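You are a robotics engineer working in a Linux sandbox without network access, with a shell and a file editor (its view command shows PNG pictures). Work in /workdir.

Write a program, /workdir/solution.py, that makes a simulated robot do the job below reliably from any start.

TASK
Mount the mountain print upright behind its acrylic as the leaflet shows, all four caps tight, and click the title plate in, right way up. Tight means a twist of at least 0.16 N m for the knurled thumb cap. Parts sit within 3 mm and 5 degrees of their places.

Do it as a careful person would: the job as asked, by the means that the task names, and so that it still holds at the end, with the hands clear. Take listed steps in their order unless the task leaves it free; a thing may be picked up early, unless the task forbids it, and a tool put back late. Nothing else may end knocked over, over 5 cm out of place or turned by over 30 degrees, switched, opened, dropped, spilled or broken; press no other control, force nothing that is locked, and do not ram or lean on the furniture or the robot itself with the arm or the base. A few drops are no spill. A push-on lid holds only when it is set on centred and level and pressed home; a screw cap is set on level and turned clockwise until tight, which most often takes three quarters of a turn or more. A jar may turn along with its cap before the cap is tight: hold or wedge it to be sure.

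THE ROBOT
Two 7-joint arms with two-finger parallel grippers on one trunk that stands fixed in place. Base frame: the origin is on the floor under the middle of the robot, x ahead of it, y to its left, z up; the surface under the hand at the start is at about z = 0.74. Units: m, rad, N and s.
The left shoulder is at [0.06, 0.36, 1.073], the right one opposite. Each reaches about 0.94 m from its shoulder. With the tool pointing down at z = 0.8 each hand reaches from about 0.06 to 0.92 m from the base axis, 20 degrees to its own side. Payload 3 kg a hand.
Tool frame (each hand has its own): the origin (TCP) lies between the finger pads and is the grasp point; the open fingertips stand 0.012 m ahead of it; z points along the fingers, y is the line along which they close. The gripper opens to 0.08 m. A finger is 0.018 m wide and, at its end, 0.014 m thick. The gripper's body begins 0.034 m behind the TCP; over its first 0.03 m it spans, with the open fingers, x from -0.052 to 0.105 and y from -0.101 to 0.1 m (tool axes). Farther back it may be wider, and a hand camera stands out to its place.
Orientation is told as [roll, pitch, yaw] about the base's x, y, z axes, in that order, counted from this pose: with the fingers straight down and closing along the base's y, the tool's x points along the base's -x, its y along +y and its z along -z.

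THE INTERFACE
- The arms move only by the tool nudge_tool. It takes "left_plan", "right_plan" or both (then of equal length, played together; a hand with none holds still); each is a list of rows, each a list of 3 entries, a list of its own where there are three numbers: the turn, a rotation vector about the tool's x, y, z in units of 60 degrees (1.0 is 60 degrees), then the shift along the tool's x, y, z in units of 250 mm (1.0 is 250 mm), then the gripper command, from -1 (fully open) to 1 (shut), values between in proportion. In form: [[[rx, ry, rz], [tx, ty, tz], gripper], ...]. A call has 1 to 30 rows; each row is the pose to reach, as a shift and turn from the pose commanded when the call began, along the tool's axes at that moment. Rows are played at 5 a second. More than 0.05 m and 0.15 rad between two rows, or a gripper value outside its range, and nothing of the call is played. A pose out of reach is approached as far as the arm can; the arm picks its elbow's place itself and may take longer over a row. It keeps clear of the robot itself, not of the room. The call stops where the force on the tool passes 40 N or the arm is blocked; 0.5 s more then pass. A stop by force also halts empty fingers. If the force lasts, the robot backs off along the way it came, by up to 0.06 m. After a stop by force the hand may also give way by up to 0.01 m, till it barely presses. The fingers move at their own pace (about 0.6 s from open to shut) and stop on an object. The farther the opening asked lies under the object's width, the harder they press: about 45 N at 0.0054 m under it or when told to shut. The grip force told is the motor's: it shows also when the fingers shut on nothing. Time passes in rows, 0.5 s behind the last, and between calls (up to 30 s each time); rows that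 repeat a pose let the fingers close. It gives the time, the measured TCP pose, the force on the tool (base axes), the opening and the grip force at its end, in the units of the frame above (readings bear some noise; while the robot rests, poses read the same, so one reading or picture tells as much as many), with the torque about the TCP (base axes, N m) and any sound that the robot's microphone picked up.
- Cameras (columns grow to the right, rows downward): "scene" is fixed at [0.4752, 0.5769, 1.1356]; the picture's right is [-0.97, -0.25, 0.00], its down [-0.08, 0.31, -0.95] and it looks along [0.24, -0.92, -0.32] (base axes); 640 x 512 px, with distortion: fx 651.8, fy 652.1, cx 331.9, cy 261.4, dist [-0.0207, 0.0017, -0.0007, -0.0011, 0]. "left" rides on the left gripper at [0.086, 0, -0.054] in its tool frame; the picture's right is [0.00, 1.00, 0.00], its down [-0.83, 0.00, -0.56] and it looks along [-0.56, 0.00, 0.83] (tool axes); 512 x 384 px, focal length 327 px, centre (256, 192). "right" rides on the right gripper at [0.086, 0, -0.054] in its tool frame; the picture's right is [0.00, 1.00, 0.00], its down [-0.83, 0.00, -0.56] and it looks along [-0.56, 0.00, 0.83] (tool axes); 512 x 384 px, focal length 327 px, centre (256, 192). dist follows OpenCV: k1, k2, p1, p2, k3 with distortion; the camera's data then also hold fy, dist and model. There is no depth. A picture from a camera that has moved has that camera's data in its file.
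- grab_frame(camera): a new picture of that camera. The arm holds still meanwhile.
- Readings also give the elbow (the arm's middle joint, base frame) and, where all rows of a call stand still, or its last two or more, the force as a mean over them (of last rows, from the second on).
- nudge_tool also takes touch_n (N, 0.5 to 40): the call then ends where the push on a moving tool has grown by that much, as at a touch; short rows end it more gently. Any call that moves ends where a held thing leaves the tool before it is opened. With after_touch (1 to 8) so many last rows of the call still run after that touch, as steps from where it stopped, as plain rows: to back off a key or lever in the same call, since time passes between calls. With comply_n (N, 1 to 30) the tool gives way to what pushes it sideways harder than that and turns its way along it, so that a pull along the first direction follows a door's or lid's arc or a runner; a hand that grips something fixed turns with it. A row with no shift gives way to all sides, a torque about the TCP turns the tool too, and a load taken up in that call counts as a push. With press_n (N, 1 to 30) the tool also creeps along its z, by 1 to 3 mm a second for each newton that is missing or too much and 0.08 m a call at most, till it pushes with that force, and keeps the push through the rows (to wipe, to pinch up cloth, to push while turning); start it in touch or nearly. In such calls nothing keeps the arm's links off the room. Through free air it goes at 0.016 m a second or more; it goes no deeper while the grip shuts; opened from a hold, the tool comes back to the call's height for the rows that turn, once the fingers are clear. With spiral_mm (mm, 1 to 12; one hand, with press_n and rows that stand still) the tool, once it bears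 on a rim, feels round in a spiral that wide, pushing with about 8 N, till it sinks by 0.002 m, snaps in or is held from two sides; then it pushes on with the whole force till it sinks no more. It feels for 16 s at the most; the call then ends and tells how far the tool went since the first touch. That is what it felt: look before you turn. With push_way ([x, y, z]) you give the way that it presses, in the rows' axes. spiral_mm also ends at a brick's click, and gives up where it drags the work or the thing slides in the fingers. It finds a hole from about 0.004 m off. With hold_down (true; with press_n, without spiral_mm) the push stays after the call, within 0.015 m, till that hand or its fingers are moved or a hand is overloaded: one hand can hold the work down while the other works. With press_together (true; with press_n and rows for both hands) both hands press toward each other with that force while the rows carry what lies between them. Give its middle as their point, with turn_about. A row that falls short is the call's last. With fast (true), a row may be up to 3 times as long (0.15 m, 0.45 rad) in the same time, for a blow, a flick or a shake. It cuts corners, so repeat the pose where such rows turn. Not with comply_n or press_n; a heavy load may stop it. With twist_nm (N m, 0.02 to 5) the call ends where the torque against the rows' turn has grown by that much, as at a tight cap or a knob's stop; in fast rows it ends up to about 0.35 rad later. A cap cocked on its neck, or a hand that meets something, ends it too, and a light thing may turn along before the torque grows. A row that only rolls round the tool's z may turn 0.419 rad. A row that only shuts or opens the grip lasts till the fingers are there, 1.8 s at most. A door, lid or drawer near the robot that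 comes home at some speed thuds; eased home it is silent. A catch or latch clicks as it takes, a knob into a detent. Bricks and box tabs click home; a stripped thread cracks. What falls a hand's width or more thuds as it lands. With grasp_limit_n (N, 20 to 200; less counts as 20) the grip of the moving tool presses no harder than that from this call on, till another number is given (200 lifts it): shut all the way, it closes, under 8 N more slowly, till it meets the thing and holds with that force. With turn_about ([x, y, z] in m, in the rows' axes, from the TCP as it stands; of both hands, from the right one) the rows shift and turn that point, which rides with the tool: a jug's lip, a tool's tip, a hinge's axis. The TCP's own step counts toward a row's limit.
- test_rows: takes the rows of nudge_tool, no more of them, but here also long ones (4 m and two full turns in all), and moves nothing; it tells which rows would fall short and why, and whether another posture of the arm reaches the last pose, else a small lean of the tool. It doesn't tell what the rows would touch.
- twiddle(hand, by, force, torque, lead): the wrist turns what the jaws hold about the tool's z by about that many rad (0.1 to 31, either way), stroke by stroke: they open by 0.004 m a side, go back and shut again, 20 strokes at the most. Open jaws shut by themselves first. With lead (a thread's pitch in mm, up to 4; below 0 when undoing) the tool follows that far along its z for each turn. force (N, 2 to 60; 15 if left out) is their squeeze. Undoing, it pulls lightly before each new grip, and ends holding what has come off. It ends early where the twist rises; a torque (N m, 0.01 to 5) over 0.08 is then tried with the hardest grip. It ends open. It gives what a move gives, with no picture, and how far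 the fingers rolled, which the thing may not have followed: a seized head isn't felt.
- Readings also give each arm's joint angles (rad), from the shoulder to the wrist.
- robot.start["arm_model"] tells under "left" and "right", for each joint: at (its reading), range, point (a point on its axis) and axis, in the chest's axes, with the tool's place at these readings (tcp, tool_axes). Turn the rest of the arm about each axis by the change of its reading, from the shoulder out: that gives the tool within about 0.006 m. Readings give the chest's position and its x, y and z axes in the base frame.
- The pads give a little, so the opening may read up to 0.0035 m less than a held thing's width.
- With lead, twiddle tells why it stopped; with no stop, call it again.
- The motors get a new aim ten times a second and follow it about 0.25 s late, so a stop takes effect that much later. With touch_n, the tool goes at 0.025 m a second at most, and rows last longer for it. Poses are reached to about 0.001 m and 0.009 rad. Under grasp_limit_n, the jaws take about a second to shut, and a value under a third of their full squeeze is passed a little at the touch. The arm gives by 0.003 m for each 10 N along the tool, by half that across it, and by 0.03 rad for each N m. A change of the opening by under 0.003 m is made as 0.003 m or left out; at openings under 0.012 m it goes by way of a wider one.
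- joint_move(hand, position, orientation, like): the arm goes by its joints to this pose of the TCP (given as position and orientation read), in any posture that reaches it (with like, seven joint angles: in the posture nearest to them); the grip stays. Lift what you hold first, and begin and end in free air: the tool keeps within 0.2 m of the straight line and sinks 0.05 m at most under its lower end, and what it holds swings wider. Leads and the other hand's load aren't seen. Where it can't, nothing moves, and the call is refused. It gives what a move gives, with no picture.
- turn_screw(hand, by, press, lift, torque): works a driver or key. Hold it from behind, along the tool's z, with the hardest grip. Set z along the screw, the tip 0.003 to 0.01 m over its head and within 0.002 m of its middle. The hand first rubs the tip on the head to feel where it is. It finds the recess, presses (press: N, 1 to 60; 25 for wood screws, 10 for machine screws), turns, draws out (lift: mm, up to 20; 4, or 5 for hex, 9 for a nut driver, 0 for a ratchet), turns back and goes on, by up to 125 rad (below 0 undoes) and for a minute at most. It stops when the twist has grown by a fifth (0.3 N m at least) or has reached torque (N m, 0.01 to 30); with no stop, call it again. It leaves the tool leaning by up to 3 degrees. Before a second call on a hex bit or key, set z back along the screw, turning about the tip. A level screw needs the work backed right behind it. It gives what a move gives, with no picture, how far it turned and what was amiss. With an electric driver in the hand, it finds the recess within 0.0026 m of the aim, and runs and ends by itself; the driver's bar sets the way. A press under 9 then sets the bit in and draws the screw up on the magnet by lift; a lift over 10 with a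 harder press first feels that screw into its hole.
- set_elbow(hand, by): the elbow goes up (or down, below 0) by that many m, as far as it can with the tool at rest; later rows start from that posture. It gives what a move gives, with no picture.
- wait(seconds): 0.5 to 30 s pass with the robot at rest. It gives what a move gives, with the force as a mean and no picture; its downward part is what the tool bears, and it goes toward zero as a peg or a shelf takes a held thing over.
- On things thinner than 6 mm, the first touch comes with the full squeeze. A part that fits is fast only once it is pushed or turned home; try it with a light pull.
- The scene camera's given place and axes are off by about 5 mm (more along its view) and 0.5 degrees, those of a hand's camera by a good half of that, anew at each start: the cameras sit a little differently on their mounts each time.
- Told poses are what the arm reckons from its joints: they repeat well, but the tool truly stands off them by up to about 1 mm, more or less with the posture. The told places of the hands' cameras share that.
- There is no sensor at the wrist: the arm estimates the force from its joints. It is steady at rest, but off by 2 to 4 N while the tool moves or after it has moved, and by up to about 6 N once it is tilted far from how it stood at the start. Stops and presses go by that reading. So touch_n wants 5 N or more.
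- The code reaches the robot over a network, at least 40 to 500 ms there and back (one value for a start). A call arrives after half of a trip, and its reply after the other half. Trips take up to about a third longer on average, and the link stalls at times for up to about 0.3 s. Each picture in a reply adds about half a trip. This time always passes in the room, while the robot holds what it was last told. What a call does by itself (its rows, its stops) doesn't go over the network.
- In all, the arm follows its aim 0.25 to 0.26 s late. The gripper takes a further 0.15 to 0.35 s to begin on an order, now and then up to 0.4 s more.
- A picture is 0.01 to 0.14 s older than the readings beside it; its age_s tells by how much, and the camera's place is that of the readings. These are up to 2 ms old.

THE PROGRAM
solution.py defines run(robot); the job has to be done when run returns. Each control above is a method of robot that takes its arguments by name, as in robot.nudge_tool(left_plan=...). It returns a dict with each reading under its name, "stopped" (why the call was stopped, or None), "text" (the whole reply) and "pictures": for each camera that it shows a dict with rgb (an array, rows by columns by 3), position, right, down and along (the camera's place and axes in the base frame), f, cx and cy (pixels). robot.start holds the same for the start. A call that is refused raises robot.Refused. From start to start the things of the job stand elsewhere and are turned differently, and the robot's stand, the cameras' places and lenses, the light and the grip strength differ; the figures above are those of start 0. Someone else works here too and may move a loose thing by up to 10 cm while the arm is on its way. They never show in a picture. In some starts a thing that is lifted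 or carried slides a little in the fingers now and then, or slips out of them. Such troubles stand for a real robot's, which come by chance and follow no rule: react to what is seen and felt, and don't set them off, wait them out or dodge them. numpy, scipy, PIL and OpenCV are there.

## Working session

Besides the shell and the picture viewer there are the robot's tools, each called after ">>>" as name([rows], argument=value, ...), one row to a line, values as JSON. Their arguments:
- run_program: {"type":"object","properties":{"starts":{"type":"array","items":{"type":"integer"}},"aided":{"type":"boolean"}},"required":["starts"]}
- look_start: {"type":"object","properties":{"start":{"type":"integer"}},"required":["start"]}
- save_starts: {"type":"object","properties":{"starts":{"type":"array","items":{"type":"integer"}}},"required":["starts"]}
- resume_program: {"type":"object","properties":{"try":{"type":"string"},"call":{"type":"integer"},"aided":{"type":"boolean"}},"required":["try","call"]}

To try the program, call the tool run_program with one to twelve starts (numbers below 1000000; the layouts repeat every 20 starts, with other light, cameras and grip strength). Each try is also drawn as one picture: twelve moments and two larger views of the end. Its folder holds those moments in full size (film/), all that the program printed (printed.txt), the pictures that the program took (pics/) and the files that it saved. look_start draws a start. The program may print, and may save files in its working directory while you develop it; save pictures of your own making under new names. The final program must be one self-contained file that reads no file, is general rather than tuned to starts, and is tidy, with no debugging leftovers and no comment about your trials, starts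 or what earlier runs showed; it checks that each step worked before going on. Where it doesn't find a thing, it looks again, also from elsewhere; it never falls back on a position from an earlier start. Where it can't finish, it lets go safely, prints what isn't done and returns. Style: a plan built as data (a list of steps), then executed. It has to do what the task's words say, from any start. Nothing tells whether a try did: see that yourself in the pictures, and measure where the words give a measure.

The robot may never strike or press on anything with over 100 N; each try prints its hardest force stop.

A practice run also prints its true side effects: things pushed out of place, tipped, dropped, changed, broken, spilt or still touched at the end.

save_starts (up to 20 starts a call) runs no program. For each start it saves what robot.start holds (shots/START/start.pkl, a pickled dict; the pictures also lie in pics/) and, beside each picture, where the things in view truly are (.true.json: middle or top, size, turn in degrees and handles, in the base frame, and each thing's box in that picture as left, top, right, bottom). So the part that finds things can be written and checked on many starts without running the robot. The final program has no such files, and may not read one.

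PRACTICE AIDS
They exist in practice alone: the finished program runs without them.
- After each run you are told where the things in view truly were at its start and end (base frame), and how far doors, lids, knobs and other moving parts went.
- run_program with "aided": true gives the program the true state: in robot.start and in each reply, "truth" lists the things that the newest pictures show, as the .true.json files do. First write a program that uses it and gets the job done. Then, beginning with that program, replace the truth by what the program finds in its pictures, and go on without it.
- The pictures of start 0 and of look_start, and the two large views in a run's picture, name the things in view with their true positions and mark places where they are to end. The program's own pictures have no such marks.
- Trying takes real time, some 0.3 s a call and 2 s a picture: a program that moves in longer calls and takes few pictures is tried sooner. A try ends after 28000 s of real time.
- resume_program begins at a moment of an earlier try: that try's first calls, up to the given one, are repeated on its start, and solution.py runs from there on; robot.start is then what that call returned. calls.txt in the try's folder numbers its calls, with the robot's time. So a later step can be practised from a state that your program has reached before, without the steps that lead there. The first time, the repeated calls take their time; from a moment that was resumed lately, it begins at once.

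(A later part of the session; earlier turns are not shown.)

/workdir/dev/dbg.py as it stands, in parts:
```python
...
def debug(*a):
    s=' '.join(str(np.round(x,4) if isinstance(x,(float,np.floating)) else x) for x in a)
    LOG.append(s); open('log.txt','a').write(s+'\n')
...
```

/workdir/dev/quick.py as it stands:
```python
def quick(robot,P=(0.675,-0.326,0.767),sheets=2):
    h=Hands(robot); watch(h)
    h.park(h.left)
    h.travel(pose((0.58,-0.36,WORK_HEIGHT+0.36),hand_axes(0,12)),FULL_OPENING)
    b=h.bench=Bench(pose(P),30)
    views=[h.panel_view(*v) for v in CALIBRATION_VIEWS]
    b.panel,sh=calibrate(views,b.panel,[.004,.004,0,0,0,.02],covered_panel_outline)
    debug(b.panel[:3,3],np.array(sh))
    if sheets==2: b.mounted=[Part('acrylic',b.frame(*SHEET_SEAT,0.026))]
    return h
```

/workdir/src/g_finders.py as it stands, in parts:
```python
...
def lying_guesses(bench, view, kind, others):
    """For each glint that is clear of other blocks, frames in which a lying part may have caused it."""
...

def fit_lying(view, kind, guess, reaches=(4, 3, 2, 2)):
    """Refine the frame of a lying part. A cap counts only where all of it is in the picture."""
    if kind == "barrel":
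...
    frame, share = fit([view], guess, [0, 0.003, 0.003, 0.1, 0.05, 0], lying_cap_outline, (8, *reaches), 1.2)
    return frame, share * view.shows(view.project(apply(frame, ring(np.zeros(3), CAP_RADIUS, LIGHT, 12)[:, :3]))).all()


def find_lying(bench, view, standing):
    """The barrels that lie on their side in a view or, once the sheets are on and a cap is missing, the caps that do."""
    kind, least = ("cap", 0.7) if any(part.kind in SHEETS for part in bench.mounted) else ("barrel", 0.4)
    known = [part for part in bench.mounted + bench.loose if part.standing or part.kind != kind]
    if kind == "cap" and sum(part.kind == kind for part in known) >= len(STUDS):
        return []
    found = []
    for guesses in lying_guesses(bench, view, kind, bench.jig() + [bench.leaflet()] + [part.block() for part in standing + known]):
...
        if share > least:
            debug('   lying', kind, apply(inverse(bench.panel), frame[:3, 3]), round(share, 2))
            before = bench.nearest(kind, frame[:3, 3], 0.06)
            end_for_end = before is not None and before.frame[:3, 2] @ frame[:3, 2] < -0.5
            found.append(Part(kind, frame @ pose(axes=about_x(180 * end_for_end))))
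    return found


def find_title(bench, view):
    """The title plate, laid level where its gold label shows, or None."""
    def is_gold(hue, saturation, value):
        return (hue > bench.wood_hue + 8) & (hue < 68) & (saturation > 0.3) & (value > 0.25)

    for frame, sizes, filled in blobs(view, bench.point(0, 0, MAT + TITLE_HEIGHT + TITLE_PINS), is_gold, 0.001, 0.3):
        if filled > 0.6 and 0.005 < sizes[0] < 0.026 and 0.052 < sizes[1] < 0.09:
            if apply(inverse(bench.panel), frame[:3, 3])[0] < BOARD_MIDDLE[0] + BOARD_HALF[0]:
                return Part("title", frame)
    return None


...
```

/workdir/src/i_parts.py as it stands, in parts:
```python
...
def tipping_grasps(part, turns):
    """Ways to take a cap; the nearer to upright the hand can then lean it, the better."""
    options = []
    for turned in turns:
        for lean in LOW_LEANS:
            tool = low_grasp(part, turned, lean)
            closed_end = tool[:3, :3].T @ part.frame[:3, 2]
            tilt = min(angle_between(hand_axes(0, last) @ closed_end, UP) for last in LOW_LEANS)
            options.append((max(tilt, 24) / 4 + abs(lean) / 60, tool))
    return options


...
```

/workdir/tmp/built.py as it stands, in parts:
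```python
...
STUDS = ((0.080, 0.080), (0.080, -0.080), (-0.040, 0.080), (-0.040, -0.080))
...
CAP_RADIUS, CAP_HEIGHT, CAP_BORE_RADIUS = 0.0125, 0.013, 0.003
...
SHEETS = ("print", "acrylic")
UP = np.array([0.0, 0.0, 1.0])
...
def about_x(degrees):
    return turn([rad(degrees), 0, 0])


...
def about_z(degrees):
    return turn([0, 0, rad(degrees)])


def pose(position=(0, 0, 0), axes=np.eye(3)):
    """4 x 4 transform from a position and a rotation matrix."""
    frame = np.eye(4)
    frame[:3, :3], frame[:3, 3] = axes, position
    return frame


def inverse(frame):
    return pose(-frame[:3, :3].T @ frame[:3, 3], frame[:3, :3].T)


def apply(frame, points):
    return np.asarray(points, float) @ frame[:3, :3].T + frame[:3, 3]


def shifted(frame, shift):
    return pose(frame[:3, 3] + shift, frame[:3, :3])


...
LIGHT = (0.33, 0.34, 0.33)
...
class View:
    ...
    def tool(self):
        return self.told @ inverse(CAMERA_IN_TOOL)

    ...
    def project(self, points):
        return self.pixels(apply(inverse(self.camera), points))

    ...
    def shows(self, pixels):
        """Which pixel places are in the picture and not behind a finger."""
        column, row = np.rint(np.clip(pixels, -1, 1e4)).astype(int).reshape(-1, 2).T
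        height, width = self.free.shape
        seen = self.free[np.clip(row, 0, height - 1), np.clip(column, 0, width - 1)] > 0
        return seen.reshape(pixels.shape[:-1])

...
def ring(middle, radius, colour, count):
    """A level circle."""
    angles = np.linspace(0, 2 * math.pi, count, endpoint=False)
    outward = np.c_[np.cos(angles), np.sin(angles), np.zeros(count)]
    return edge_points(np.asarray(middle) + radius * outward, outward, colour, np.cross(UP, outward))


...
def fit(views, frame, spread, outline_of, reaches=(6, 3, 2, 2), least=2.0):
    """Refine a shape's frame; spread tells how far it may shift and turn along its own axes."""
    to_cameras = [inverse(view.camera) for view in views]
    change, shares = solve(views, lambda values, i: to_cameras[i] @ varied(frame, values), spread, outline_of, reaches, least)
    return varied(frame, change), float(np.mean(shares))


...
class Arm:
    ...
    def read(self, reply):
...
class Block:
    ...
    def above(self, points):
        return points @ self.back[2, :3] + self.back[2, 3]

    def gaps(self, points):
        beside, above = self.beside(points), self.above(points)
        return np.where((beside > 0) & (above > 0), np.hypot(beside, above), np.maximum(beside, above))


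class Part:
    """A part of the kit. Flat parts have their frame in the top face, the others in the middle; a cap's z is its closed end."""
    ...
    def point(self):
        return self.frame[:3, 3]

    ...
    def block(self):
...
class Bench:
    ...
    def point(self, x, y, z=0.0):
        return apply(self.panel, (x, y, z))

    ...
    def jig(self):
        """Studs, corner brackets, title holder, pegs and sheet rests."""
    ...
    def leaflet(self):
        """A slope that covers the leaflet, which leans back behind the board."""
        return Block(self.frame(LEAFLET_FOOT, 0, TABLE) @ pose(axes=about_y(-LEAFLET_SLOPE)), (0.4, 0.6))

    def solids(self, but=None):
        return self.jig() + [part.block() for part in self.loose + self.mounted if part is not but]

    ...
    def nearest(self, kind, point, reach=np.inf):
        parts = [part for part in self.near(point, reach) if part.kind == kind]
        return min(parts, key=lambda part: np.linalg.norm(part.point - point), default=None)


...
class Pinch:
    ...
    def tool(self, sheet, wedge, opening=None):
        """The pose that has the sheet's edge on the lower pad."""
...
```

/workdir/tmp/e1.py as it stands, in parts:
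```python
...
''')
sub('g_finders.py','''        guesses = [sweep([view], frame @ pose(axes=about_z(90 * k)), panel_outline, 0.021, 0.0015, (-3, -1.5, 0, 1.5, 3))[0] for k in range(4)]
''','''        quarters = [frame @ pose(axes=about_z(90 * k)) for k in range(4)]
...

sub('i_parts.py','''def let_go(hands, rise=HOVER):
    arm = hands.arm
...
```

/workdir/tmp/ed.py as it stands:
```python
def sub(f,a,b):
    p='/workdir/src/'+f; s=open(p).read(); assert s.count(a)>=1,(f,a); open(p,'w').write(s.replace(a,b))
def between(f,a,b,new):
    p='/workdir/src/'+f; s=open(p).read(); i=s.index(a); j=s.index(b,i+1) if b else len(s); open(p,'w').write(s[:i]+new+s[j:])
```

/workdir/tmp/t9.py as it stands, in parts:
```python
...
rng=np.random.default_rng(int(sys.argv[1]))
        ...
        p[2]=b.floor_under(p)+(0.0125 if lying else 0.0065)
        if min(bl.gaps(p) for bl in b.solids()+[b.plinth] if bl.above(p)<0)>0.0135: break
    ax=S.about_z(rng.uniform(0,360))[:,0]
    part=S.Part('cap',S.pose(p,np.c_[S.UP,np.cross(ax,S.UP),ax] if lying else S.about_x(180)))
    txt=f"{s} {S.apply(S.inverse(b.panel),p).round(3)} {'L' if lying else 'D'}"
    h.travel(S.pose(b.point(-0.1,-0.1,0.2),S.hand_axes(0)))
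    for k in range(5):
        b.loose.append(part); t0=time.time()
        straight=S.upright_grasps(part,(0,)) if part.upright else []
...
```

View /workdir/tmp/a.png

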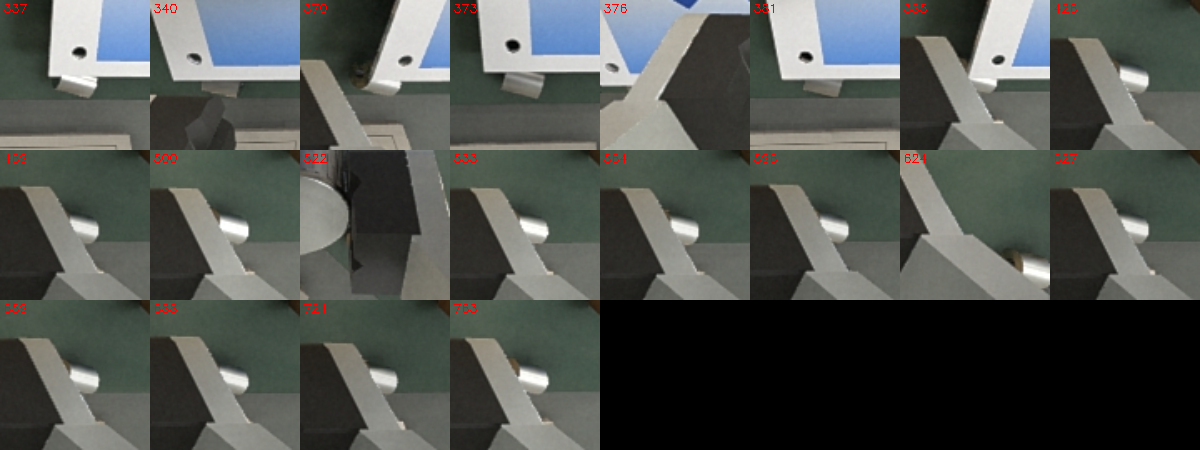

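```bash
cd /workdir && export PYTHONPATH=$PYTHONPATH:tmp && python3 - <<'EOF'
from ed import *
between('g_finders.py','def fit_lying(','def find_title(','''def fit_lying(view, kind, guess, reaches=(4, 3, 2, 2)):
    if kind == "barrel":
        return fit([view], guess, [0, 0.002, 0.002, 0.02, 0, 0], barrel_outline, reaches, 1.2)
    return fit([view], guess, [0, 0.003, 0.003, 0.1, 0.05, 0], lying_cap_outline, (8, *reaches), 1.2)


def find_lying(bench, view, standing):
    """The barrels that lie on their side in a view or, once the sheets are on and a cap is missing, the caps that do."""
    kind = "cap" if any(part.kind in SHEETS for part in bench.mounted) else "barrel"
    known = [part for part in bench.mounted + bench.loose if part.standing or part.kind != kind]
    if kind == "cap" and sum(part.kind == kind for part in known) >= len(STUDS):
        return []
    found = []
    for guesses in lying_guesses(bench, view, kind, bench.jig() + [bench.leaflet()] + [part.block() for part in standing + known]):
        frame, share = max((fit_lying(view, kind, guess) for guess in guesses), key=lambda result: result[1])
        whole = view.shows(view.project(apply(frame, ring(np.zeros(3), CAP_RADIUS, LIGHT, 12)[:, :3]))).all()
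        if (whole and share > 0.63) if kind == "cap" else share > 0.4:
            debug('   lying', kind, apply(inverse(bench.panel), frame[:3, 3]), round(share, 2))
            before = bench.nearest(kind, frame[:3, 3], 0.06)
            end_for_end = before is not None and before.frame[:3, 2] @ frame[:3, 2] < -0.5
            found.append(Part(kind, frame @ pose(axes=about_x(180 * end_for_end))))
    return found


''')
sub('i_parts.py','''            options.append((max(tilt, 24) / 4 + abs(lean) / 60, tool))
''','''            along = np.cross(UP, tool[:3, 1])
            options += [(max(tilt, 24) / 4 + abs(lean) / 60 + abs(aside) / 0.0004, shifted(tool, along * aside))
                        for aside in (0, -0.003, 0.003, -0.006, 0.006)]
''')
s=open('tmp/t9.py').read()
s=s.replace("if min(bl.gaps(p) for bl in b.solids()+[b.plinth] if bl.above(p)<0)>0.0135: break","if min([1]+[bl.gaps(p) for bl in b.solids()+[b.plinth] if bl.above(p)<0])>0.0135: break")
s=s.replace("    ax=S.about_z(rng.uniform(0,360))[:,0]\n","""    ax=S.about_z(rng.uniform(0,360))[:,0]
    if sys.argv[1]=='3':
        lying=True; a=rng.uniform(-15,15); ax=S.about_z(a)[:,0]; p=b.point(-0.0615-0.0125*abs(np.sin(np.radians(a))),rng.uniform(-.09,.09),0.0125)
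    if sys.argv[1]=='4':
        lying=True; a=rng.uniform(-90,90); ax=S.about_z(90+a)[:,0]; a=np.radians(a); p=b.point(rng.uniform(-.08,.08),-0.115-0.0065*np.cos(a)-0.0125*abs(np.sin(a))-rng.uniform(0,.015),S.MAT+0.0125)
""")
open('tmp/t9.py','w').write(s)
EOF
(timeout 550 python3 tmp/t9.py 3 > tmp/o1.txt 2>&1 &  timeout 550 python3 tmp/t9.py 4 > tmp/o2.txt 2>&1; wait); cut -c1-150 tmp/o1.txt tmp/o2.txt
```

```text
0 [-0.064 -0.012  0.012] L NOROOM
0 [-0.062  0.003  0.012] L | w1 l0->l0 tilt90 1s | w1 l0->l46 tilt44 1s OK
3 [-0.063  0.027  0.012] L | w1 l0->l0 tilt90 2s | w1 l0->l46 tilt44 1s OK
3 [-0.063 -0.033  0.012] L | w1 l0->l0 tilt90 2s | w1 l20->l46 tilt24 1s OK
7 [-0.065  0.037  0.012] L NOROOM
7 [-0.063  0.023  0.012] L NOROOM
8 [-0.064  0.028  0.012] L NOROOM
8 [-0.064 -0.072  0.012] L | w1 l0->l0 tilt90 2s | w1 l10->l10 tilt90 2s | w1 l40->l26 tilt24 1s OK
12 [-0.063 -0.037  0.012] L | w1 l0->l0 tilt90 1s | w1 l20->l46 tilt24 1s OK
12 [-0.063  0.045  0.012] L | w1 l0->l0 tilt90 2s | w1 l0->l46 tilt44 0s OK
17 [-0.064  0.084  0.012] L | w1 l10->l46 tilt34 1s OK
17 [-0.063 -0.08   0.012] L | w1 l10->l46 tilt34 1s OK
10 [-0.064 -0.067  0.012] L | w1 l0->l0 tilt90 2s | w1 l10->l10 tilt90 2s | w1 l40->l26 tilt24 1s OK
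10 [-0.063 -0.052  0.012] L | w1 l0->l0 tilt90 2s | w1 l20->l46 tilt24 1s OK
19 [-0.062  0.016  0.012] L | w1 l0->l0 tilt90 1s | w1 l0->l46 tilt44 0s OK
19 [-0.063 -0.001  0.012] L NOROOM
0 [-0.02  -0.137 -0.005] L | w1 l0->l46 tilt44 1s OK
0 [-0.011 -0.134 -0.005] L | w1 l0->l46 tilt44 HIGH 1s OK
3 [ 0.027 -0.13  -0.005] L | w2 l0->l0 tilt90 1s | w1 l10->l46 tilt34 1s OK
3 [-0.044 -0.134 -0.005] L | w1 l0->l0 tilt90 2s | w1 l30->l26 tilt34 1s OK
7 [-0.001 -0.139 -0.005] L | w2 l0->l0 tilt90 1s | w1 l10->l46 tilt34 1s OK
7 [-0.045 -0.144 -0.005] L | w1 l0->l0 tilt90 2s | w1 l30->l26 tilt34 1s OK
8 [ 0.006 -0.141 -0.005] L | w2 l0->l0 tilt90 1s | w1 l10->l46 tilt34 1s OK
8 [-0.017 -0.133 -0.005] L | w2 l10->l0 tilt90 1s | w1 l10->l46 tilt34 1s OK
12 [-0.043 -0.13  -0.005] L | w2 l0->l0 tilt90 1s | w1 l10->l46 tilt34 1s OK
12 [ 0.032 -0.137 -0.005] L | w2 l0->l0 tilt90 1s | w1 l30->l26 tilt34 HIGH 1s OK
17 [-0.026 -0.131 -0.005] L | w1 l0->l46 tilt44 1s OK
17 [-0.019 -0.136 -0.005] L | w2 l0->l0 tilt90 1s | w1 l30->l26 tilt34 HIGH 1s OK
10 [ 0.07  -0.134 -0.005] L | w1 l30->l30 tilt90 1s | w1 l40->l26 tilt24 1s OK
10 [ 0.002 -0.134 -0.005] L | w2 l10->l0 tilt90 1s | w1 l20->l46 tilt24 1s OK
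19 [ 0.065 -0.137 -0.005] L | w1 l0->l46 tilt44 HIGH 1s OK
19 [ 0.064 -0.127 -0.005] L | w1 l20->l20 tilt90 1s | w1 l20->l46 tilt24 HIGH 1s OK
```

```bash
cd /workdir && ls && wc -l src/* && cat tmp/strip.py && cat mk.sh
```

```text
dev
mk.sh
p.sh
pics
runs
shots
solution.py
src
start0
tmp
   129 src/a_geometry.py
   229 src/b_camera.py
   285 src/c_arm.py
    92 src/d_shapes.py
   129 src/e_search.py
   168 src/f_bench.py
   237 src/g_finders.py
   233 src/h_hands.py
   231 src/i_parts.py
   193 src/j_studs.py
   223 src/k_sheets.py
    97 src/l_title.py
    79 src/m_plan.py
  2325 total
import glob,re,ast
src=''.join(open(f).read() for f in sorted(glob.glob('/workdir/src/*.py')))
out=[]
for line in src.split('\n'):
    s=line.strip()
    if s.startswith('debug(') or s in ('watch(hands)','summary(hands)') or s.startswith('d = inverse('):
        continue
    out.append(line)
text='\n'.join(out).rstrip()+'\n'
ast.parse(text)
assert 'debug' not in text
open('/workdir/solution.py','w').write(text)
print(len(out),'lines')
#!/bin/bash
cat /workdir/src/*.py /workdir/dev/dbg.py /workdir/dev/quick.py /workdir/dev/$1.py > /workdir/solution.py
```

```bash
cd /workdir && cat src/a_geometry.py src/b_camera.py src/c_arm.py
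```

```text
"""Assemble the stand-off frame: barrels, print, acrylic, caps, title plate."""
import heapq
import math

import cv2
import numpy as np
from scipy.spatial import ConvexHull
from scipy.spatial.transform import Rotation

# ---------------------------------------------------------------------------
# Sizes of the kit (m). The panel's frame has its origin in the middle of the
# top face, x toward the top of the picture and y to the picture's left.
# ---------------------------------------------------------------------------
PANEL_HALF = (0.110, 0.115)
PANEL_THICK = 0.018
STUDS = ((0.080, 0.080), (0.080, -0.080), (-0.040, 0.080), (-0.040, -0.080))
STUD_RADIUS, STUD_HEIGHT = 0.003, 0.034
TITLE_HOLES = ((-0.085, 0.025), (-0.085, -0.025))
TITLE_HOLE_RADIUS = 0.0025
MAT, TABLE = -PANEL_THICK, -PANEL_THICK - 0.009
BOARD_MIDDLE, BOARD_HALF = (-0.020, 0.0), (0.165, 0.430)
LEAFLET_FOOT, LEAFLET_SLOPE = 0.158, 58
SHEET_HALF, SHEET_THICK = (0.075, 0.095), 0.003
SHEET_HOLE_RADIUS = 0.0038
SHEET_SEAT = (0.020, 0.0)
RESTS, REST_HALF, REST_TOP = (0.030, 0.290), 0.040, MAT + 0.025
BARREL_RADIUS, BARREL_HEIGHT, BORE_RADIUS = 0.009, 0.020, 0.0033
CAP_RADIUS, CAP_HEIGHT, CAP_BORE_RADIUS = 0.0125, 0.013, 0.003
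TITLE_HALF, TITLE_HEIGHT, TITLE_PINS = (0.011, 0.036), 0.0099, 0.007
TITLE_SEAT = (-0.085, 0.0)
LABEL_HALF, LABEL_RISE = (0.008, 0.033), 0.0007
STACK_TOP = BARREL_HEIGHT + 2 * SHEET_THICK
SHEETS = ("print", "acrylic")

UP = np.array([0.0, 0.0, 1.0])
FINGERS_DOWN = np.diag([-1.0, 1.0, -1.0])
FINGER_TIP = 0.012
FULL_OPENING = 0.080
rad = math.radians


class Trouble(Exception):
    """A step cannot be finished."""


class Mishap(Trouble):
    """A part has slipped or is not where it was seen; the step can be begun again."""


class NoRoom(Mishap):
    """The hand cannot get at a place."""


def unit(vector):
    vector = np.asarray(vector, float)
    return vector / np.linalg.norm(vector)


def turn(vector):
    """Rotation matrix of a rotation vector."""
    return cv2.Rodrigues(np.asarray(vector, float))[0]


def turn_vector(matrix):
    return Rotation.from_matrix(matrix).as_rotvec()


def about_x(degrees):
    return turn([rad(degrees), 0, 0])


def about_y(degrees):
    return turn([0, rad(degrees), 0])


def about_z(degrees):
    return turn([0, 0, rad(degrees)])


def pose(position=(0, 0, 0), axes=np.eye(3)):
    """4 x 4 transform from a position and a rotation matrix."""
    frame = np.eye(4)
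    frame[:3, :3], frame[:3, 3] = axes, position
    return frame


def inverse(frame):
    return pose(-frame[:3, :3].T @ frame[:3, 3], frame[:3, :3].T)


def apply(frame, points):
    return np.asarray(points, float) @ frame[:3, :3].T + frame[:3, 3]


def shifted(frame, shift):
    return pose(frame[:3, 3] + shift, frame[:3, :3])


def varied(frame, change):
    """The frame moved by change[:3] and turned by change[3:], both along its own axes."""
    return frame @ pose(change[:3], turn(change[3:]))


def distance(one, other):
    return float(np.linalg.norm(one[:3, 3] - other[:3, 3]))


def angle_between(one, other):
    """Degrees between two directions."""
    return math.degrees(math.acos(np.clip(unit(one) @ unit(other), -1, 1)))


def heading(frame):
    """Degrees by which the frame's x axis is turned about the vertical."""
    return math.degrees(math.atan2(frame[1, 0], frame[0, 0]))


def wrapped(degrees):
    return (degrees + 180) % 360 - 180


def swing(start, end):
    """The smallest rotation that takes one direction to another."""
    axis = np.cross(start, end)
    if np.linalg.norm(axis) < 1e-9:
        return np.eye(3)
    return turn(unit(axis) * rad(angle_between(start, end)))


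# ---------------------------------------------------------------------------
# Pictures, and fitting the outlines of known shapes to them
# ---------------------------------------------------------------------------
CAMERA_IN_TOOL = pose([0.086, 0, -0.054],
                      np.array([[0, 1, 0], [-0.8269, 0, -0.5624], [-0.5624, 0, 0.8269]]).T)
LIGHT = (0.33, 0.34, 0.33)
WOOD = (1.0, -1.0, 0.0)
NOT_WOOD = (-0.7, 0.0, 0.7)
GOLD = (0.5, 0.5, -0.3)
ANY_COLOUR = (0.0, 0.0, 0.0)


class Mount:
    """How a hand camera truly sits, relative to where it is said to sit."""

    def __init__(self):
        self.error = np.eye(4)


class View:
    """One picture of a hand camera."""

    def __init__(self, picture, mount, opening):
        axes = np.array([picture["right"], picture["down"], picture["along"]], float).T
        self.told = pose(picture["position"], Rotation.from_matrix(axes).as_matrix())
        self.mount = mount
        self.focal = picture["f"]
        self.centre = np.array([picture["cx"], picture["cy"]]) - 0.5
        self.rgb = np.asarray(picture["rgb"], np.float32)[:, :, :3]
        self.smooth = cv2.GaussianBlur(self.rgb, (0, 0), 0.7)
        self.free = self._free_of_fingers(opening)

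    @property
    def camera(self):
        return self.told @ self.mount.error

    @property
    def tool(self):
        return self.told @ inverse(CAMERA_IN_TOOL)

    def _free_of_fingers(self, opening):
        free = np.zeros(self.rgb.shape[:2], np.uint8)
        free[2:-2, 2:-2] = 1
        to_camera = inverse(CAMERA_IN_TOOL @ self.mount.error)
        sections = ((0.0125, 0, 0.0145), (-0.007, 0, 0.0185), (-0.034, -0.001, 0.028))
        for side in (-1, 1):
            for pair in (sections[:2], sections[1:]):
                corners = [(x, side * (opening / 2 + y), z) for z, *ys in pair for y in ys for x in (-0.0095, 0.0095)]
                hull = cv2.convexHull(np.rint(self.pixels(apply(to_camera, corners))).astype(np.int32))
                cv2.fillConvexPoly(free, hull, 0)
                cv2.polylines(free, [hull], True, 0, 7)
        return free

    def pixels(self, in_camera):
        depth = np.maximum(in_camera[..., 2:], 1e-3)
        return in_camera[..., :2] / depth * self.focal + self.centre

    def project(self, points):
        return self.pixels(apply(inverse(self.camera), points))

    def on_plane(self, pixel, point, normal=UP):
        """Where the ray through a pixel meets a plane."""
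        ray = self.camera[:3, :3] @ np.append((np.asarray(pixel) - self.centre) / self.focal, 1.0)
        eye = self.camera[:3, 3]
        return eye + ray * ((point - eye) @ normal) / (ray @ normal)

    def sample(self, pixels, image=None, method=cv2.INTER_LINEAR):
        """Values of the picture at an array of pixel places with two leading axes."""
        places = np.clip(pixels, -1e4, 1e4).astype(np.float32)
        return cv2.remap(self.smooth if image is None else image, places[..., 0], places[..., 1], method)

    def shows(self, pixels):
        """Which pixel places are in the picture and not behind a finger."""
        column, row = np.rint(np.clip(pixels, -1, 1e4)).astype(int).reshape(-1, 2).T
        height, width = self.free.shape
        seen = self.free[np.clip(row, 0, height - 1), np.clip(column, 0, width - 1)] > 0
        return seen.reshape(pixels.shape[:-1])

    def flatten(self, frame, xs, ys, image=None):
        """The picture laid onto a grid in the frame's x-y plane, and which cells it shows."""
        grid = np.stack(np.broadcast_arrays(xs[:, None], ys[None, :], 0.0), -1)
        pixels = self.project(apply(frame, grid))
        return self.sample(pixels, image), self.shows(pixels)


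def edge_points(points, outward, colour, along):
    """Rows of an outline: point, outward direction, edge direction, colour mix that is higher inside."""
    points = np.asarray(points, float)
    return np.hstack([points] + [np.broadcast_to(np.asarray(v, float), points.shape) for v in (outward, along, colour)])


def segment(start, end, outward, colour, count):
    start, end = np.asarray(start, float), np.asarray(end, float)
    return edge_points(np.linspace(start, end, count), outward, colour, unit(end - start))


def ring(middle, radius, colour, count):
    """A level circle."""
    angles = np.linspace(0, 2 * math.pi, count, endpoint=False)
    outward = np.c_[np.cos(angles), np.sin(angles), np.zeros(count)]
    return edge_points(np.asarray(middle) + radius * outward, outward, colour, np.cross(UP, outward))


def rectangle(half, height, colour, spacing, trim=0.0):
    """The four sides of a level rectangle, without the last `trim` at the corners."""
    sides = []
    for axis in (0, 1):
        for sign in (-1, 1):
            outward, along = np.eye(3)[axis] * sign, np.eye(3)[1 - axis]
            middle, reach = outward * half[axis] + UP * height, half[1 - axis] - trim
            count = int(2 * reach / spacing) + 2
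            sides.append(segment(middle - along * reach, middle + along * reach, outward, colour, count))
    return np.vstack(sides)


def flanks(middle, radius, low, high, eye, colour, count):
    """The two straight silhouette lines of an upright cylinder."""
    toward = np.append(eye[:2] - middle, 0.0)
    across = np.cross(UP, unit(toward))
    lean = min(radius / np.linalg.norm(toward), 0.99)
    lines = []
    for sign in (-1, 1):
        outward = sign * across * math.sqrt(1 - lean ** 2) + unit(toward) * lean
        foot = np.append(middle, 0.0) + outward * radius
        lines.append(segment(foot + UP * low, foot + UP * high, outward, colour, count))
    return np.vstack(lines)


def facing(outline, eye):
    """How squarely the wall under each outline point faces the eye (below 0: turned away)."""
    sight = eye - outline[:, :3]
    return np.sum(sight * outline[:, 3:6], axis=1) / np.linalg.norm(sight, axis=1)


def behind(points, eye, frame, half):
    """Which points are hidden from the eye by a flat rectangle in the frame's x-y plane."""
    points, eye = apply(inverse(frame), points), apply(inverse(frame), eye)
    crosses = points[:, 2] * eye[2] < 0
    share = points[:, 2:] / np.where(crosses, points[:, 2] - eye[2], 1.0)[:, None]
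    return crosses & np.all(np.abs(points + (eye - points) * share)[:, :2] < half, axis=1)


def edge_normals(view, to_camera, outline):
    """Pixel places of outline points, and the outward normals there."""
    pixels = view.pixels(apply(to_camera, outline[:, :3]))
    along = view.pixels(apply(to_camera, outline[:, :3] + 1e-4 * outline[:, 6:9])) - pixels
    outward = view.pixels(apply(to_camera, outline[:, :3] + 1e-4 * outline[:, 3:6])) - pixels
    normals = np.c_[-along[:, 1], along[:, 0]] / (np.linalg.norm(along, axis=1, keepdims=True) + 1e-12)
    return pixels, normals * np.where(np.sum(normals * outward, axis=1) < 0, -1, 1)[:, None]


def edge_steps(view, pixels, normals, colours, offsets):
    """Strength of the expected colour step at several offsets along each normal."""
    places = pixels[:, None] + normals[:, None] * offsets[None, :, None]
    half_step = 0.5 * normals[:, None]
    step = view.sample(places - half_step, method=cv2.INTER_CUBIC) - view.sample(places + half_step, method=cv2.INTER_CUBIC)
    signed = np.einsum("nkc,nc->nk", step, colours)
    unsigned = np.linalg.norm(step, axis=2) / math.sqrt(3)
    return np.where(np.any(colours != 0, axis=1)[:, None], signed, unsigned) * view.shows(places)


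class Match:
    """Edges found in one view near an outline that is laid into it."""

    def __init__(self, view, to_camera, outline, reach, least=2.0):
        self.view = view
        pixels, normals = edge_normals(view, to_camera, outline)
        seen = view.shows(pixels) & (apply(to_camera, outline[:, :3])[:, 2] > 0.02)
        self.expected = int(seen.sum())
        self.points, self.normals, self.found = np.zeros((0, 3)), np.zeros((0, 2)), np.zeros((0, 2))
        self.weights = np.zeros(0)
        if not self.expected:
            return
        outline, pixels, normals = outline[seen], pixels[seen], normals[seen]
        offsets = np.arange(-reach - 0.5, reach + 0.51, 0.5)
        steps = edge_steps(view, pixels, normals, outline[:, 9:], offsets)
        before, here, after = steps[:, :-2], steps[:, 1:-1], steps[:, 2:]
        peaks = np.where((here >= before) & (here > after) & (here > least), here, 0.0)
        best = np.argmax(np.sqrt(peaks) * np.exp(-0.5 * (offsets[1:-1] / reach) ** 2), axis=1)
        pick = np.arange(len(best)), best
        bend = np.minimum(before[pick] - 2 * here[pick] + after[pick], -1e-6)
        offset = offsets[1:-1][best] + 0.25 * (before[pick] - after[pick]) / bend
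        good = peaks[pick] > 0
        self.points, self.normals = outline[good, :3], normals[good]
        self.found = (pixels + normals * offset[:, None])[good]
        self.weights = np.minimum(1.0, peaks[pick][good] / (4 * least))

    def misses(self, to_camera):
        """Pixels by which the outline is off the found edges."""
        return np.sum((self.view.pixels(apply(to_camera, self.points)) - self.found) * self.normals, axis=1)


def solve(views, placed, spread, outline_of, reaches, least=2.0):
    """Adjust parameters, each with a prior spread, until an outline lies on the edges of all views.

    placed(parameters, index) gives the shape's frame in that view's camera frame.
    Returns the parameters and, per view, the share of the outline that lies on an edge.
    """
    spread = np.asarray(spread, float)
    values, free = np.zeros(len(spread)), np.flatnonzero(spread)

    def misses(trial):
        return np.concatenate([match.misses(placed(trial, i)) for i, match in enumerate(matches)])

    for reach in reaches:
        frames = [placed(values, i) for i in range(len(views))]
        matches = [Match(view, frame, outline_of(inverse(frame)[:3, 3]), reach, least) for view, frame in zip(views, frames)]
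        trust = np.concatenate([match.weights for match in matches])
        error = misses(values)
        slope = np.array([(misses(values + 1e-6 * np.eye(len(values))[k]) - error) / 1e-6 for k in free]).T
        slope = slope.reshape(len(error), len(free))
        change = np.zeros(len(free))
        for scale in (reach, reach / 2, reach / 4, reach / 5, reach / 5):
            weight = trust / (1 + ((error + slope @ change) / scale) ** 2) ** 2 / 0.5 ** 2
            normal = slope.T @ (slope * weight[:, None]) + np.diag(spread[free] ** -2.0)
            change = -np.linalg.solve(normal, slope.T @ (weight * error) + values[free] / spread[free] ** 2)
        values[free] += change
    shares = [np.sum(match.weights * (np.abs(match.misses(placed(values, i))) < 0.8)) / max(match.expected, 8)
              for i, match in enumerate(matches)]
    return values, shares


def fit(views, frame, spread, outline_of, reaches=(6, 3, 2, 2), least=2.0):
    """Refine a shape's frame; spread tells how far it may shift and turn along its own axes."""
    to_cameras = [inverse(view.camera) for view in views]
    change, shares = solve(views, lambda values, i: to_cameras[i] @ varied(frame, values), spread, outline_of, reaches, least)
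    return varied(frame, change), float(np.mean(shares))


# ---------------------------------------------------------------------------
# The arms
# ---------------------------------------------------------------------------
SHOULDER = np.array([0.06, 0.36, 1.073])
WRIST_BACK, WRIST_ASIDE, WRIST_REACH = 0.207, 0.088, 0.719
WRIST_MIDDLE, WRIST_ROOM = 45, 150
ARM_RADIUS, ELBOW_ROOM = 0.075, 0.08
SHUT = 0.0


def hand_axes(yaw, lean=0.0):
    """Fingers down, turned by yaw, then leant about the closing line (above 0: the camera rises)."""
    return about_z(yaw) @ about_y(lean) @ FINGERS_DOWN


def camera_pose(eye, target):
    """The tool pose that puts the hand camera at eye, looking at target with a level horizon."""
    along = unit(np.asarray(target) - eye)
    right = unit(np.cross(UP, along))
    return pose(eye, np.c_[right, np.cross(along, right), along]) @ inverse(CAMERA_IN_TOOL)


def looking_at(target, axes, span):
    """The tool pose with these axes whose camera has the target in mid-picture, span away."""
    return pose(target - axes @ apply(CAMERA_IN_TOOL, [0, 0, span]), axes)


class Linkage:
    """An arm's joints, for choosing among the postures that reach a pose."""

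    def __init__(self, model, chest):
        self.rest, self.limits = np.array(model["at"]), np.array(model["range"])
        self.easy = np.array([0, 0.3, 0, 2.0, 0, 0.85, self.limits[6].mean()])
        self.points = np.array(model["point"]) + chest
        self.axes = np.array([unit(axis) for axis in model["axis"]])
        self.tool = pose(np.array(model["tcp"]) + chest, np.array(model["tool_axes"]).T)

    def forward(self, joints):
        """The tool's pose, and a point on each joint's axis with its direction."""
        frame, points, axes = np.eye(4), [], []
        for point, axis, angle in zip(self.points, self.axes, joints - self.rest):
            points.append(apply(frame, point))
            axes.append(frame[:3, :3] @ axis)
            turned = turn(axis * angle)
            frame = frame @ pose(point - turned @ point, turned)
        return frame @ self.tool, np.array(points), np.array(axes)

    def slopes(self, joints):
        tool, points, axes = self.forward(joints)
        return tool, np.vstack([np.cross(axes, tool[:3, 3] - points).T, 0.3 * axes.T])

    def toward(self, joints, target):
        """The nearby joint angles that reach a pose, or come closest to it."""
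        for _ in range(4):
            tool, slopes = self.slopes(joints)
            error = np.r_[(target - tool)[:3, 3], 0.3 * turn_vector(target[:3, :3] @ tool[:3, :3].T)]
            joints = joints + slopes.T @ np.linalg.solve(slopes @ slopes.T + 2e-4 * np.eye(6), error)
        return joints

    def swings(self, joints, target):
        """Postures for the same pose, with the elbow swung to either side."""
        postures = [joints]
        for side in (-1, 1):
            here, way = joints, side * np.linalg.svd(self.slopes(joints)[1])[2][-1]
            for _ in range(20):
                idle = np.linalg.svd(self.slopes(here)[1])[2][-1]
                way = idle * np.sign(idle @ way)
                here = self.toward(here + 0.12 * way, target)
                postures.append(here)
        return postures

    def spare(self, joints):
        """The least angle that is left before a joint's limit."""
        return float(np.min(np.minimum(joints - self.limits[:, 0], self.limits[:, 1] - joints)))

    def elbow_room(self, joints, corner):
        """The gap between the arm and a rack that stands behind and to the right of a corner."""
        _, points, axes = self.forward(joints)
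        spine = np.vstack([np.linspace(points[1], points[2], 8), points[3] + np.outer((-0.06, 0, 0.06), axes[3])])
        return float(np.linalg.norm(np.maximum(spine[:, :2] - corner[:2], 0), axis=1).min()) - ARM_RADIUS

    def margin(self, postures, corner):
        """The least elbow room while the joints turn evenly from posture to posture, less any deep sag of the hand."""
        path = [joints for pair in zip(postures, postures[1:]) for joints in np.linspace(*pair, 9)]
        heights = [self.forward(joints)[0][2, 3] for joints in path]
        sag = min(heights[0], heights[-1]) - min(heights)
        return min([ELBOW_ROOM / 2] + [self.elbow_room(joints, corner) for joints in path]) - max(0.0, sag - 0.015)


class Arm:
    """One arm with its gripper and hand camera."""

    def __init__(self, robot, side):
        self.robot, self.side = robot, side
        self.mirror = 1 if side == "right" else -1
        self.shoulder = SHOULDER * [1, -self.mirror, 1]
        self.mount = Mount()
        self.linkage = Linkage(robot.start["arm_model"][side], np.array(robot.start["chest position"]))
        self.read(robot.start)
        self.asked = min(self.opening, FULL_OPENING)

    def read(self, reply):
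        def reading(name):
            return np.array(reply[f"{self.side}_{name}"], float)

        axes = Rotation.from_euler("xyz", reading("orientation")).as_matrix() @ FINGERS_DOWN
        self.tool = self.aim = pose(reading("position"), axes)
        self.opening = float(reading("gripper_width"))
        self.force, self.moment = reading("force"), reading("moment")
        self.joints = reading("joint angles")
        self.heard = reply.get("heard") or ""
        if "left the tool" in (reply["stopped"] or ""):
            raise Mishap("a part slipped out of the fingers")
        return reply["stopped"]

    def bearing(self, point):
        """Degrees at which a point lies, seen from the shoulder."""
        x, y = (point - self.shoulder)[:2]
        return math.degrees(math.atan2(y, x))

    def stretch(self, tool):
        """How far the wrist has to be from the shoulder for this pose."""
        flange = tool[:3, 3] - WRIST_BACK * tool[:3, 2] - self.shoulder
        along = flange @ tool[:3, 2]
        return math.hypot(np.linalg.norm(flange - along * tool[:3, 2]) - WRIST_ASIDE, along)

    def winding(self, tool):
        """The hand's lean as a rotation vector, and its yaw counted from the middle of the wrist's range."""
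        lean = swing(-UP, tool[:3, 2])
        yaw = heading(lean.T @ tool[:3, :3] @ FINGERS_DOWN)
        return turn_vector(lean), wrapped(yaw - self.bearing(tool[:3, 3]) - self.mirror * WRIST_MIDDLE)

    def within_range(self, tool):
        return self.stretch(tool) < WRIST_REACH and abs(self.winding(tool)[1]) < WRIST_ROOM

    def eased(self, tool):
        """A pose at the very end of the arm's reach, leant outward by the degree or two that brings it well within."""
        lean = (self.stretch(tool) - WRIST_REACH + 0.003) / WRIST_BACK
        if not 0 < lean < rad(2):
            return tool
        return pose(tool[:3, 3], turn(lean * unit(np.cross(tool[:3, 3] - self.shoulder, UP))) @ tool[:3, :3])

    def line(self, start, end, step=0.03, twist=0.11):
        """Poses along a straight line; the hand turns the way round that the wrist has room for."""
        ends = []
        for tool in (start, end):
            lean, wound = self.winding(tool)
            ends.append(np.r_[tool[:3, 3], lean, rad(wound + self.bearing(tool[:3, 3]) + self.mirror * WRIST_MIDDLE)])
        change = ends[1] - ends[0]
        if np.linalg.norm(turn_vector(start[:3, :3].T @ end[:3, :3])) < 0.3:
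            change[6] = rad(wrapped(math.degrees(change[6])))
        count = max(1, math.ceil(np.linalg.norm(change[:3]) / step), math.ceil(np.linalg.norm(change[3:]) / twist))
        states = [ends[0] + change * k / count for k in range(1, count + 1)]
        return [pose(s[:3], turn(s[3:6]) @ turn(UP * s[6]) @ FINGERS_DOWN) for s in states]

    def route(self, waypoints, step=0.03, twist=0.11):
        """Poses from where the tool stands through all waypoints."""
        return [tool for start, end in zip([self.tool] + waypoints, waypoints) for tool in self.line(start, end, step, twist)]

    def _plan(self, poses, openings=None):
        back = inverse(self.aim)
        grips = np.clip(1 - 2 * np.broadcast_to(self.asked if openings is None else openings, len(poses)) / FULL_OPENING, -1, 1)
        rows = [[(turn_vector((back @ tool)[:3, :3]) / rad(60)).tolist(), ((back @ tool)[:3, 3] / 0.25).tolist(), float(grip)]
                for tool, grip in zip(poses, grips)]
        return {f"{self.side}_plan": rows}

    def play(self, poses, opening=None, **options):
        """Run through poses, counted from the last aim, with one opening or one for each.

        Returns why the arm stopped, or None.
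        """
        openings = np.broadcast_to(self.asked if opening is None else opening, len(poses))
        self.asked = float(openings[-1])
        for first in range(0, len(poses), 30):
            part = poses[first:first + 30]
            stopped = self.read(self.robot.nudge_tool(**self._plan(part, openings[first:first + 30]), **options))
            if stopped:
                return stopped
            if "press_n" not in options and "comply_n" not in options:
                self.aim = part[-1]
        return None

    def move(self, *waypoints, opening=None, step=0.03, twist=0.11, **options):
        """Go from where the tool is measured to stand. Returns why the arm stopped, or None."""
        self.aim = self.tool
        poses = self.route(list(waypoints), step, twist)
        return self.play(poses + poses[-1:], opening, **options)

    def go(self, *waypoints, opening=None, step=0.03, twist=0.11):
        """Move through free air; after a stop, go on slowly toward the last waypoints."""
        waypoints = list(waypoints)
        for _ in range(3):
            start = self.tool
            stopped = self.move(*waypoints, opening=opening, step=step, twist=twist)
            if not stopped:
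                return
            detours = [distance(a, self.tool) + distance(self.tool, b) - distance(a, b)
                       for a, b in zip([start] + waypoints, waypoints)]
            waypoints, step, twist = waypoints[int(np.argmin(detours)):], step / 2, twist / 2
        raise Trouble(f"the {self.side} arm was stopped: {stopped}")

    def joints_after(self, joints, target):
        """Joint angles after a straight move from a posture to a pose."""
        for tool in self.line(self.linkage.forward(joints)[0], target, 0.06, 0.2):
            joints = self.linkage.toward(joints, tool)
        return joints

    def posture(self, target, corner):
        """Joint angles for a pose, with the elbow high but well clear of the rack at a corner."""
        linkage = self.linkage

        def price(angles):
            return (30 * max(0.0, ELBOW_ROOM - linkage.elbow_room(angles, corner)) + 3 * max(0.0, 0.3 - linkage.spare(angles))
                    + 0.1 * angles[2] ** 2 - 3 * linkage.forward(angles)[1][3, 2])

        return min(linkage.swings(self.joints_after(linkage.easy, target), target), key=price)

    def reaches(self, above, target, corner):
        """Whether the joints allow a pose, and the straight way from there to another."""
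        joints = self.posture(above, corner)
        for tool in [above] + self.line(above, target):
            joints = self.linkage.toward(joints, tool)
            if self.linkage.spare(joints) < 0.08 or distance(self.linkage.forward(joints)[0], tool) > 0.001:
                return False
        return self.linkage.elbow_room(joints, corner) > ELBOW_ROOM / 2

    def follows(self, waypoints, corner):
        """Whether the arm can go through waypoints as it stands, without swinging its elbow first."""
        joints, least = self.joints, min(ELBOW_ROOM / 2, self.linkage.elbow_room(self.joints, corner) - 0.005)
        for tool in self.route(waypoints):
            joints = self.linkage.toward(joints, tool)
            if self.linkage.spare(joints) < 0.05 or self.linkage.elbow_room(joints, corner) < least:
                return False
        return True

    def swing_to(self, target, corner):
        """Go to a pose in free air by the joints, with the elbow clear on the way and at the end."""
        def margin(stages):
            return self.linkage.margin([self.joints] + [joints for _, joints in stages], corner)

        stages = [(target, self.posture(target, corner))]
        if margin(stages) < ELBOW_ROOM / 2:
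            stops = [(tool, joints) for tool in (self.tool, target)
                     for joints in self.linkage.swings(self.joints_after(self.joints, tool), tool)[::2]]
            stages = max([stages] + [[stop] + stages for stop in stops if self.linkage.spare(stop[1]) > 0.1], key=margin)
            debug('DETOUR', len(stages), margin(stages))
        for tool, joints in stages:
            orientation = Rotation.from_matrix(tool[:3, :3] @ FINGERS_DOWN).as_euler("xyz")
            try:
                stopped = self.read(self.robot.joint_move(hand=self.side, position=tool[:3, 3].tolist(),
                                                          orientation=orientation.tolist(), like=joints.tolist()))
            except self.robot.Refused:
                debug('REFUSED')
                stopped = self.move(tool)
            if stopped:
                raise Mishap(f"the {self.side} arm was stopped on its way")

    def settle(self, target, tolerance=0.0003):
        """Take out the small error that a move leaves."""
        for _ in range(3):
            error = inverse(self.tool) @ target
            if np.linalg.norm(error[:3, 3]) < tolerance and np.linalg.norm(turn_vector(error[:3, :3])) < 10 * tolerance:
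                return
            self.move(target)

    def grip(self, opening, **options):
        """Move only the fingers."""
        self.play([self.aim] * 3, opening, **options)

    def twiddle(self, angle, pitch):
        """Roll the held part about the tool's z, stroke by stroke, following a thread. Returns the angle that is left."""
        reply = self.robot.twiddle(hand=self.side, by=angle, force=15, lead=math.copysign(1000 * pitch, angle))
        stopped = self.read(reply)
        self.asked = self.opening
        debug('   twiddle', round(angle, 1), reply.get('fingers rolled'), reply.get('strokes'), round(self.winding(self.tool)[1]), (stopped or '')[:60])
        return 0.0 if stopped else angle - reply["fingers rolled"]

    def holds(self, width):
        return -min(0.0045, width / 2) < self.opening - width < 0.002

    def look(self):
        picture = self.robot.grab_frame(camera=self.side)["pictures"][self.side]
        return View(picture, self.mount, self.opening)
```

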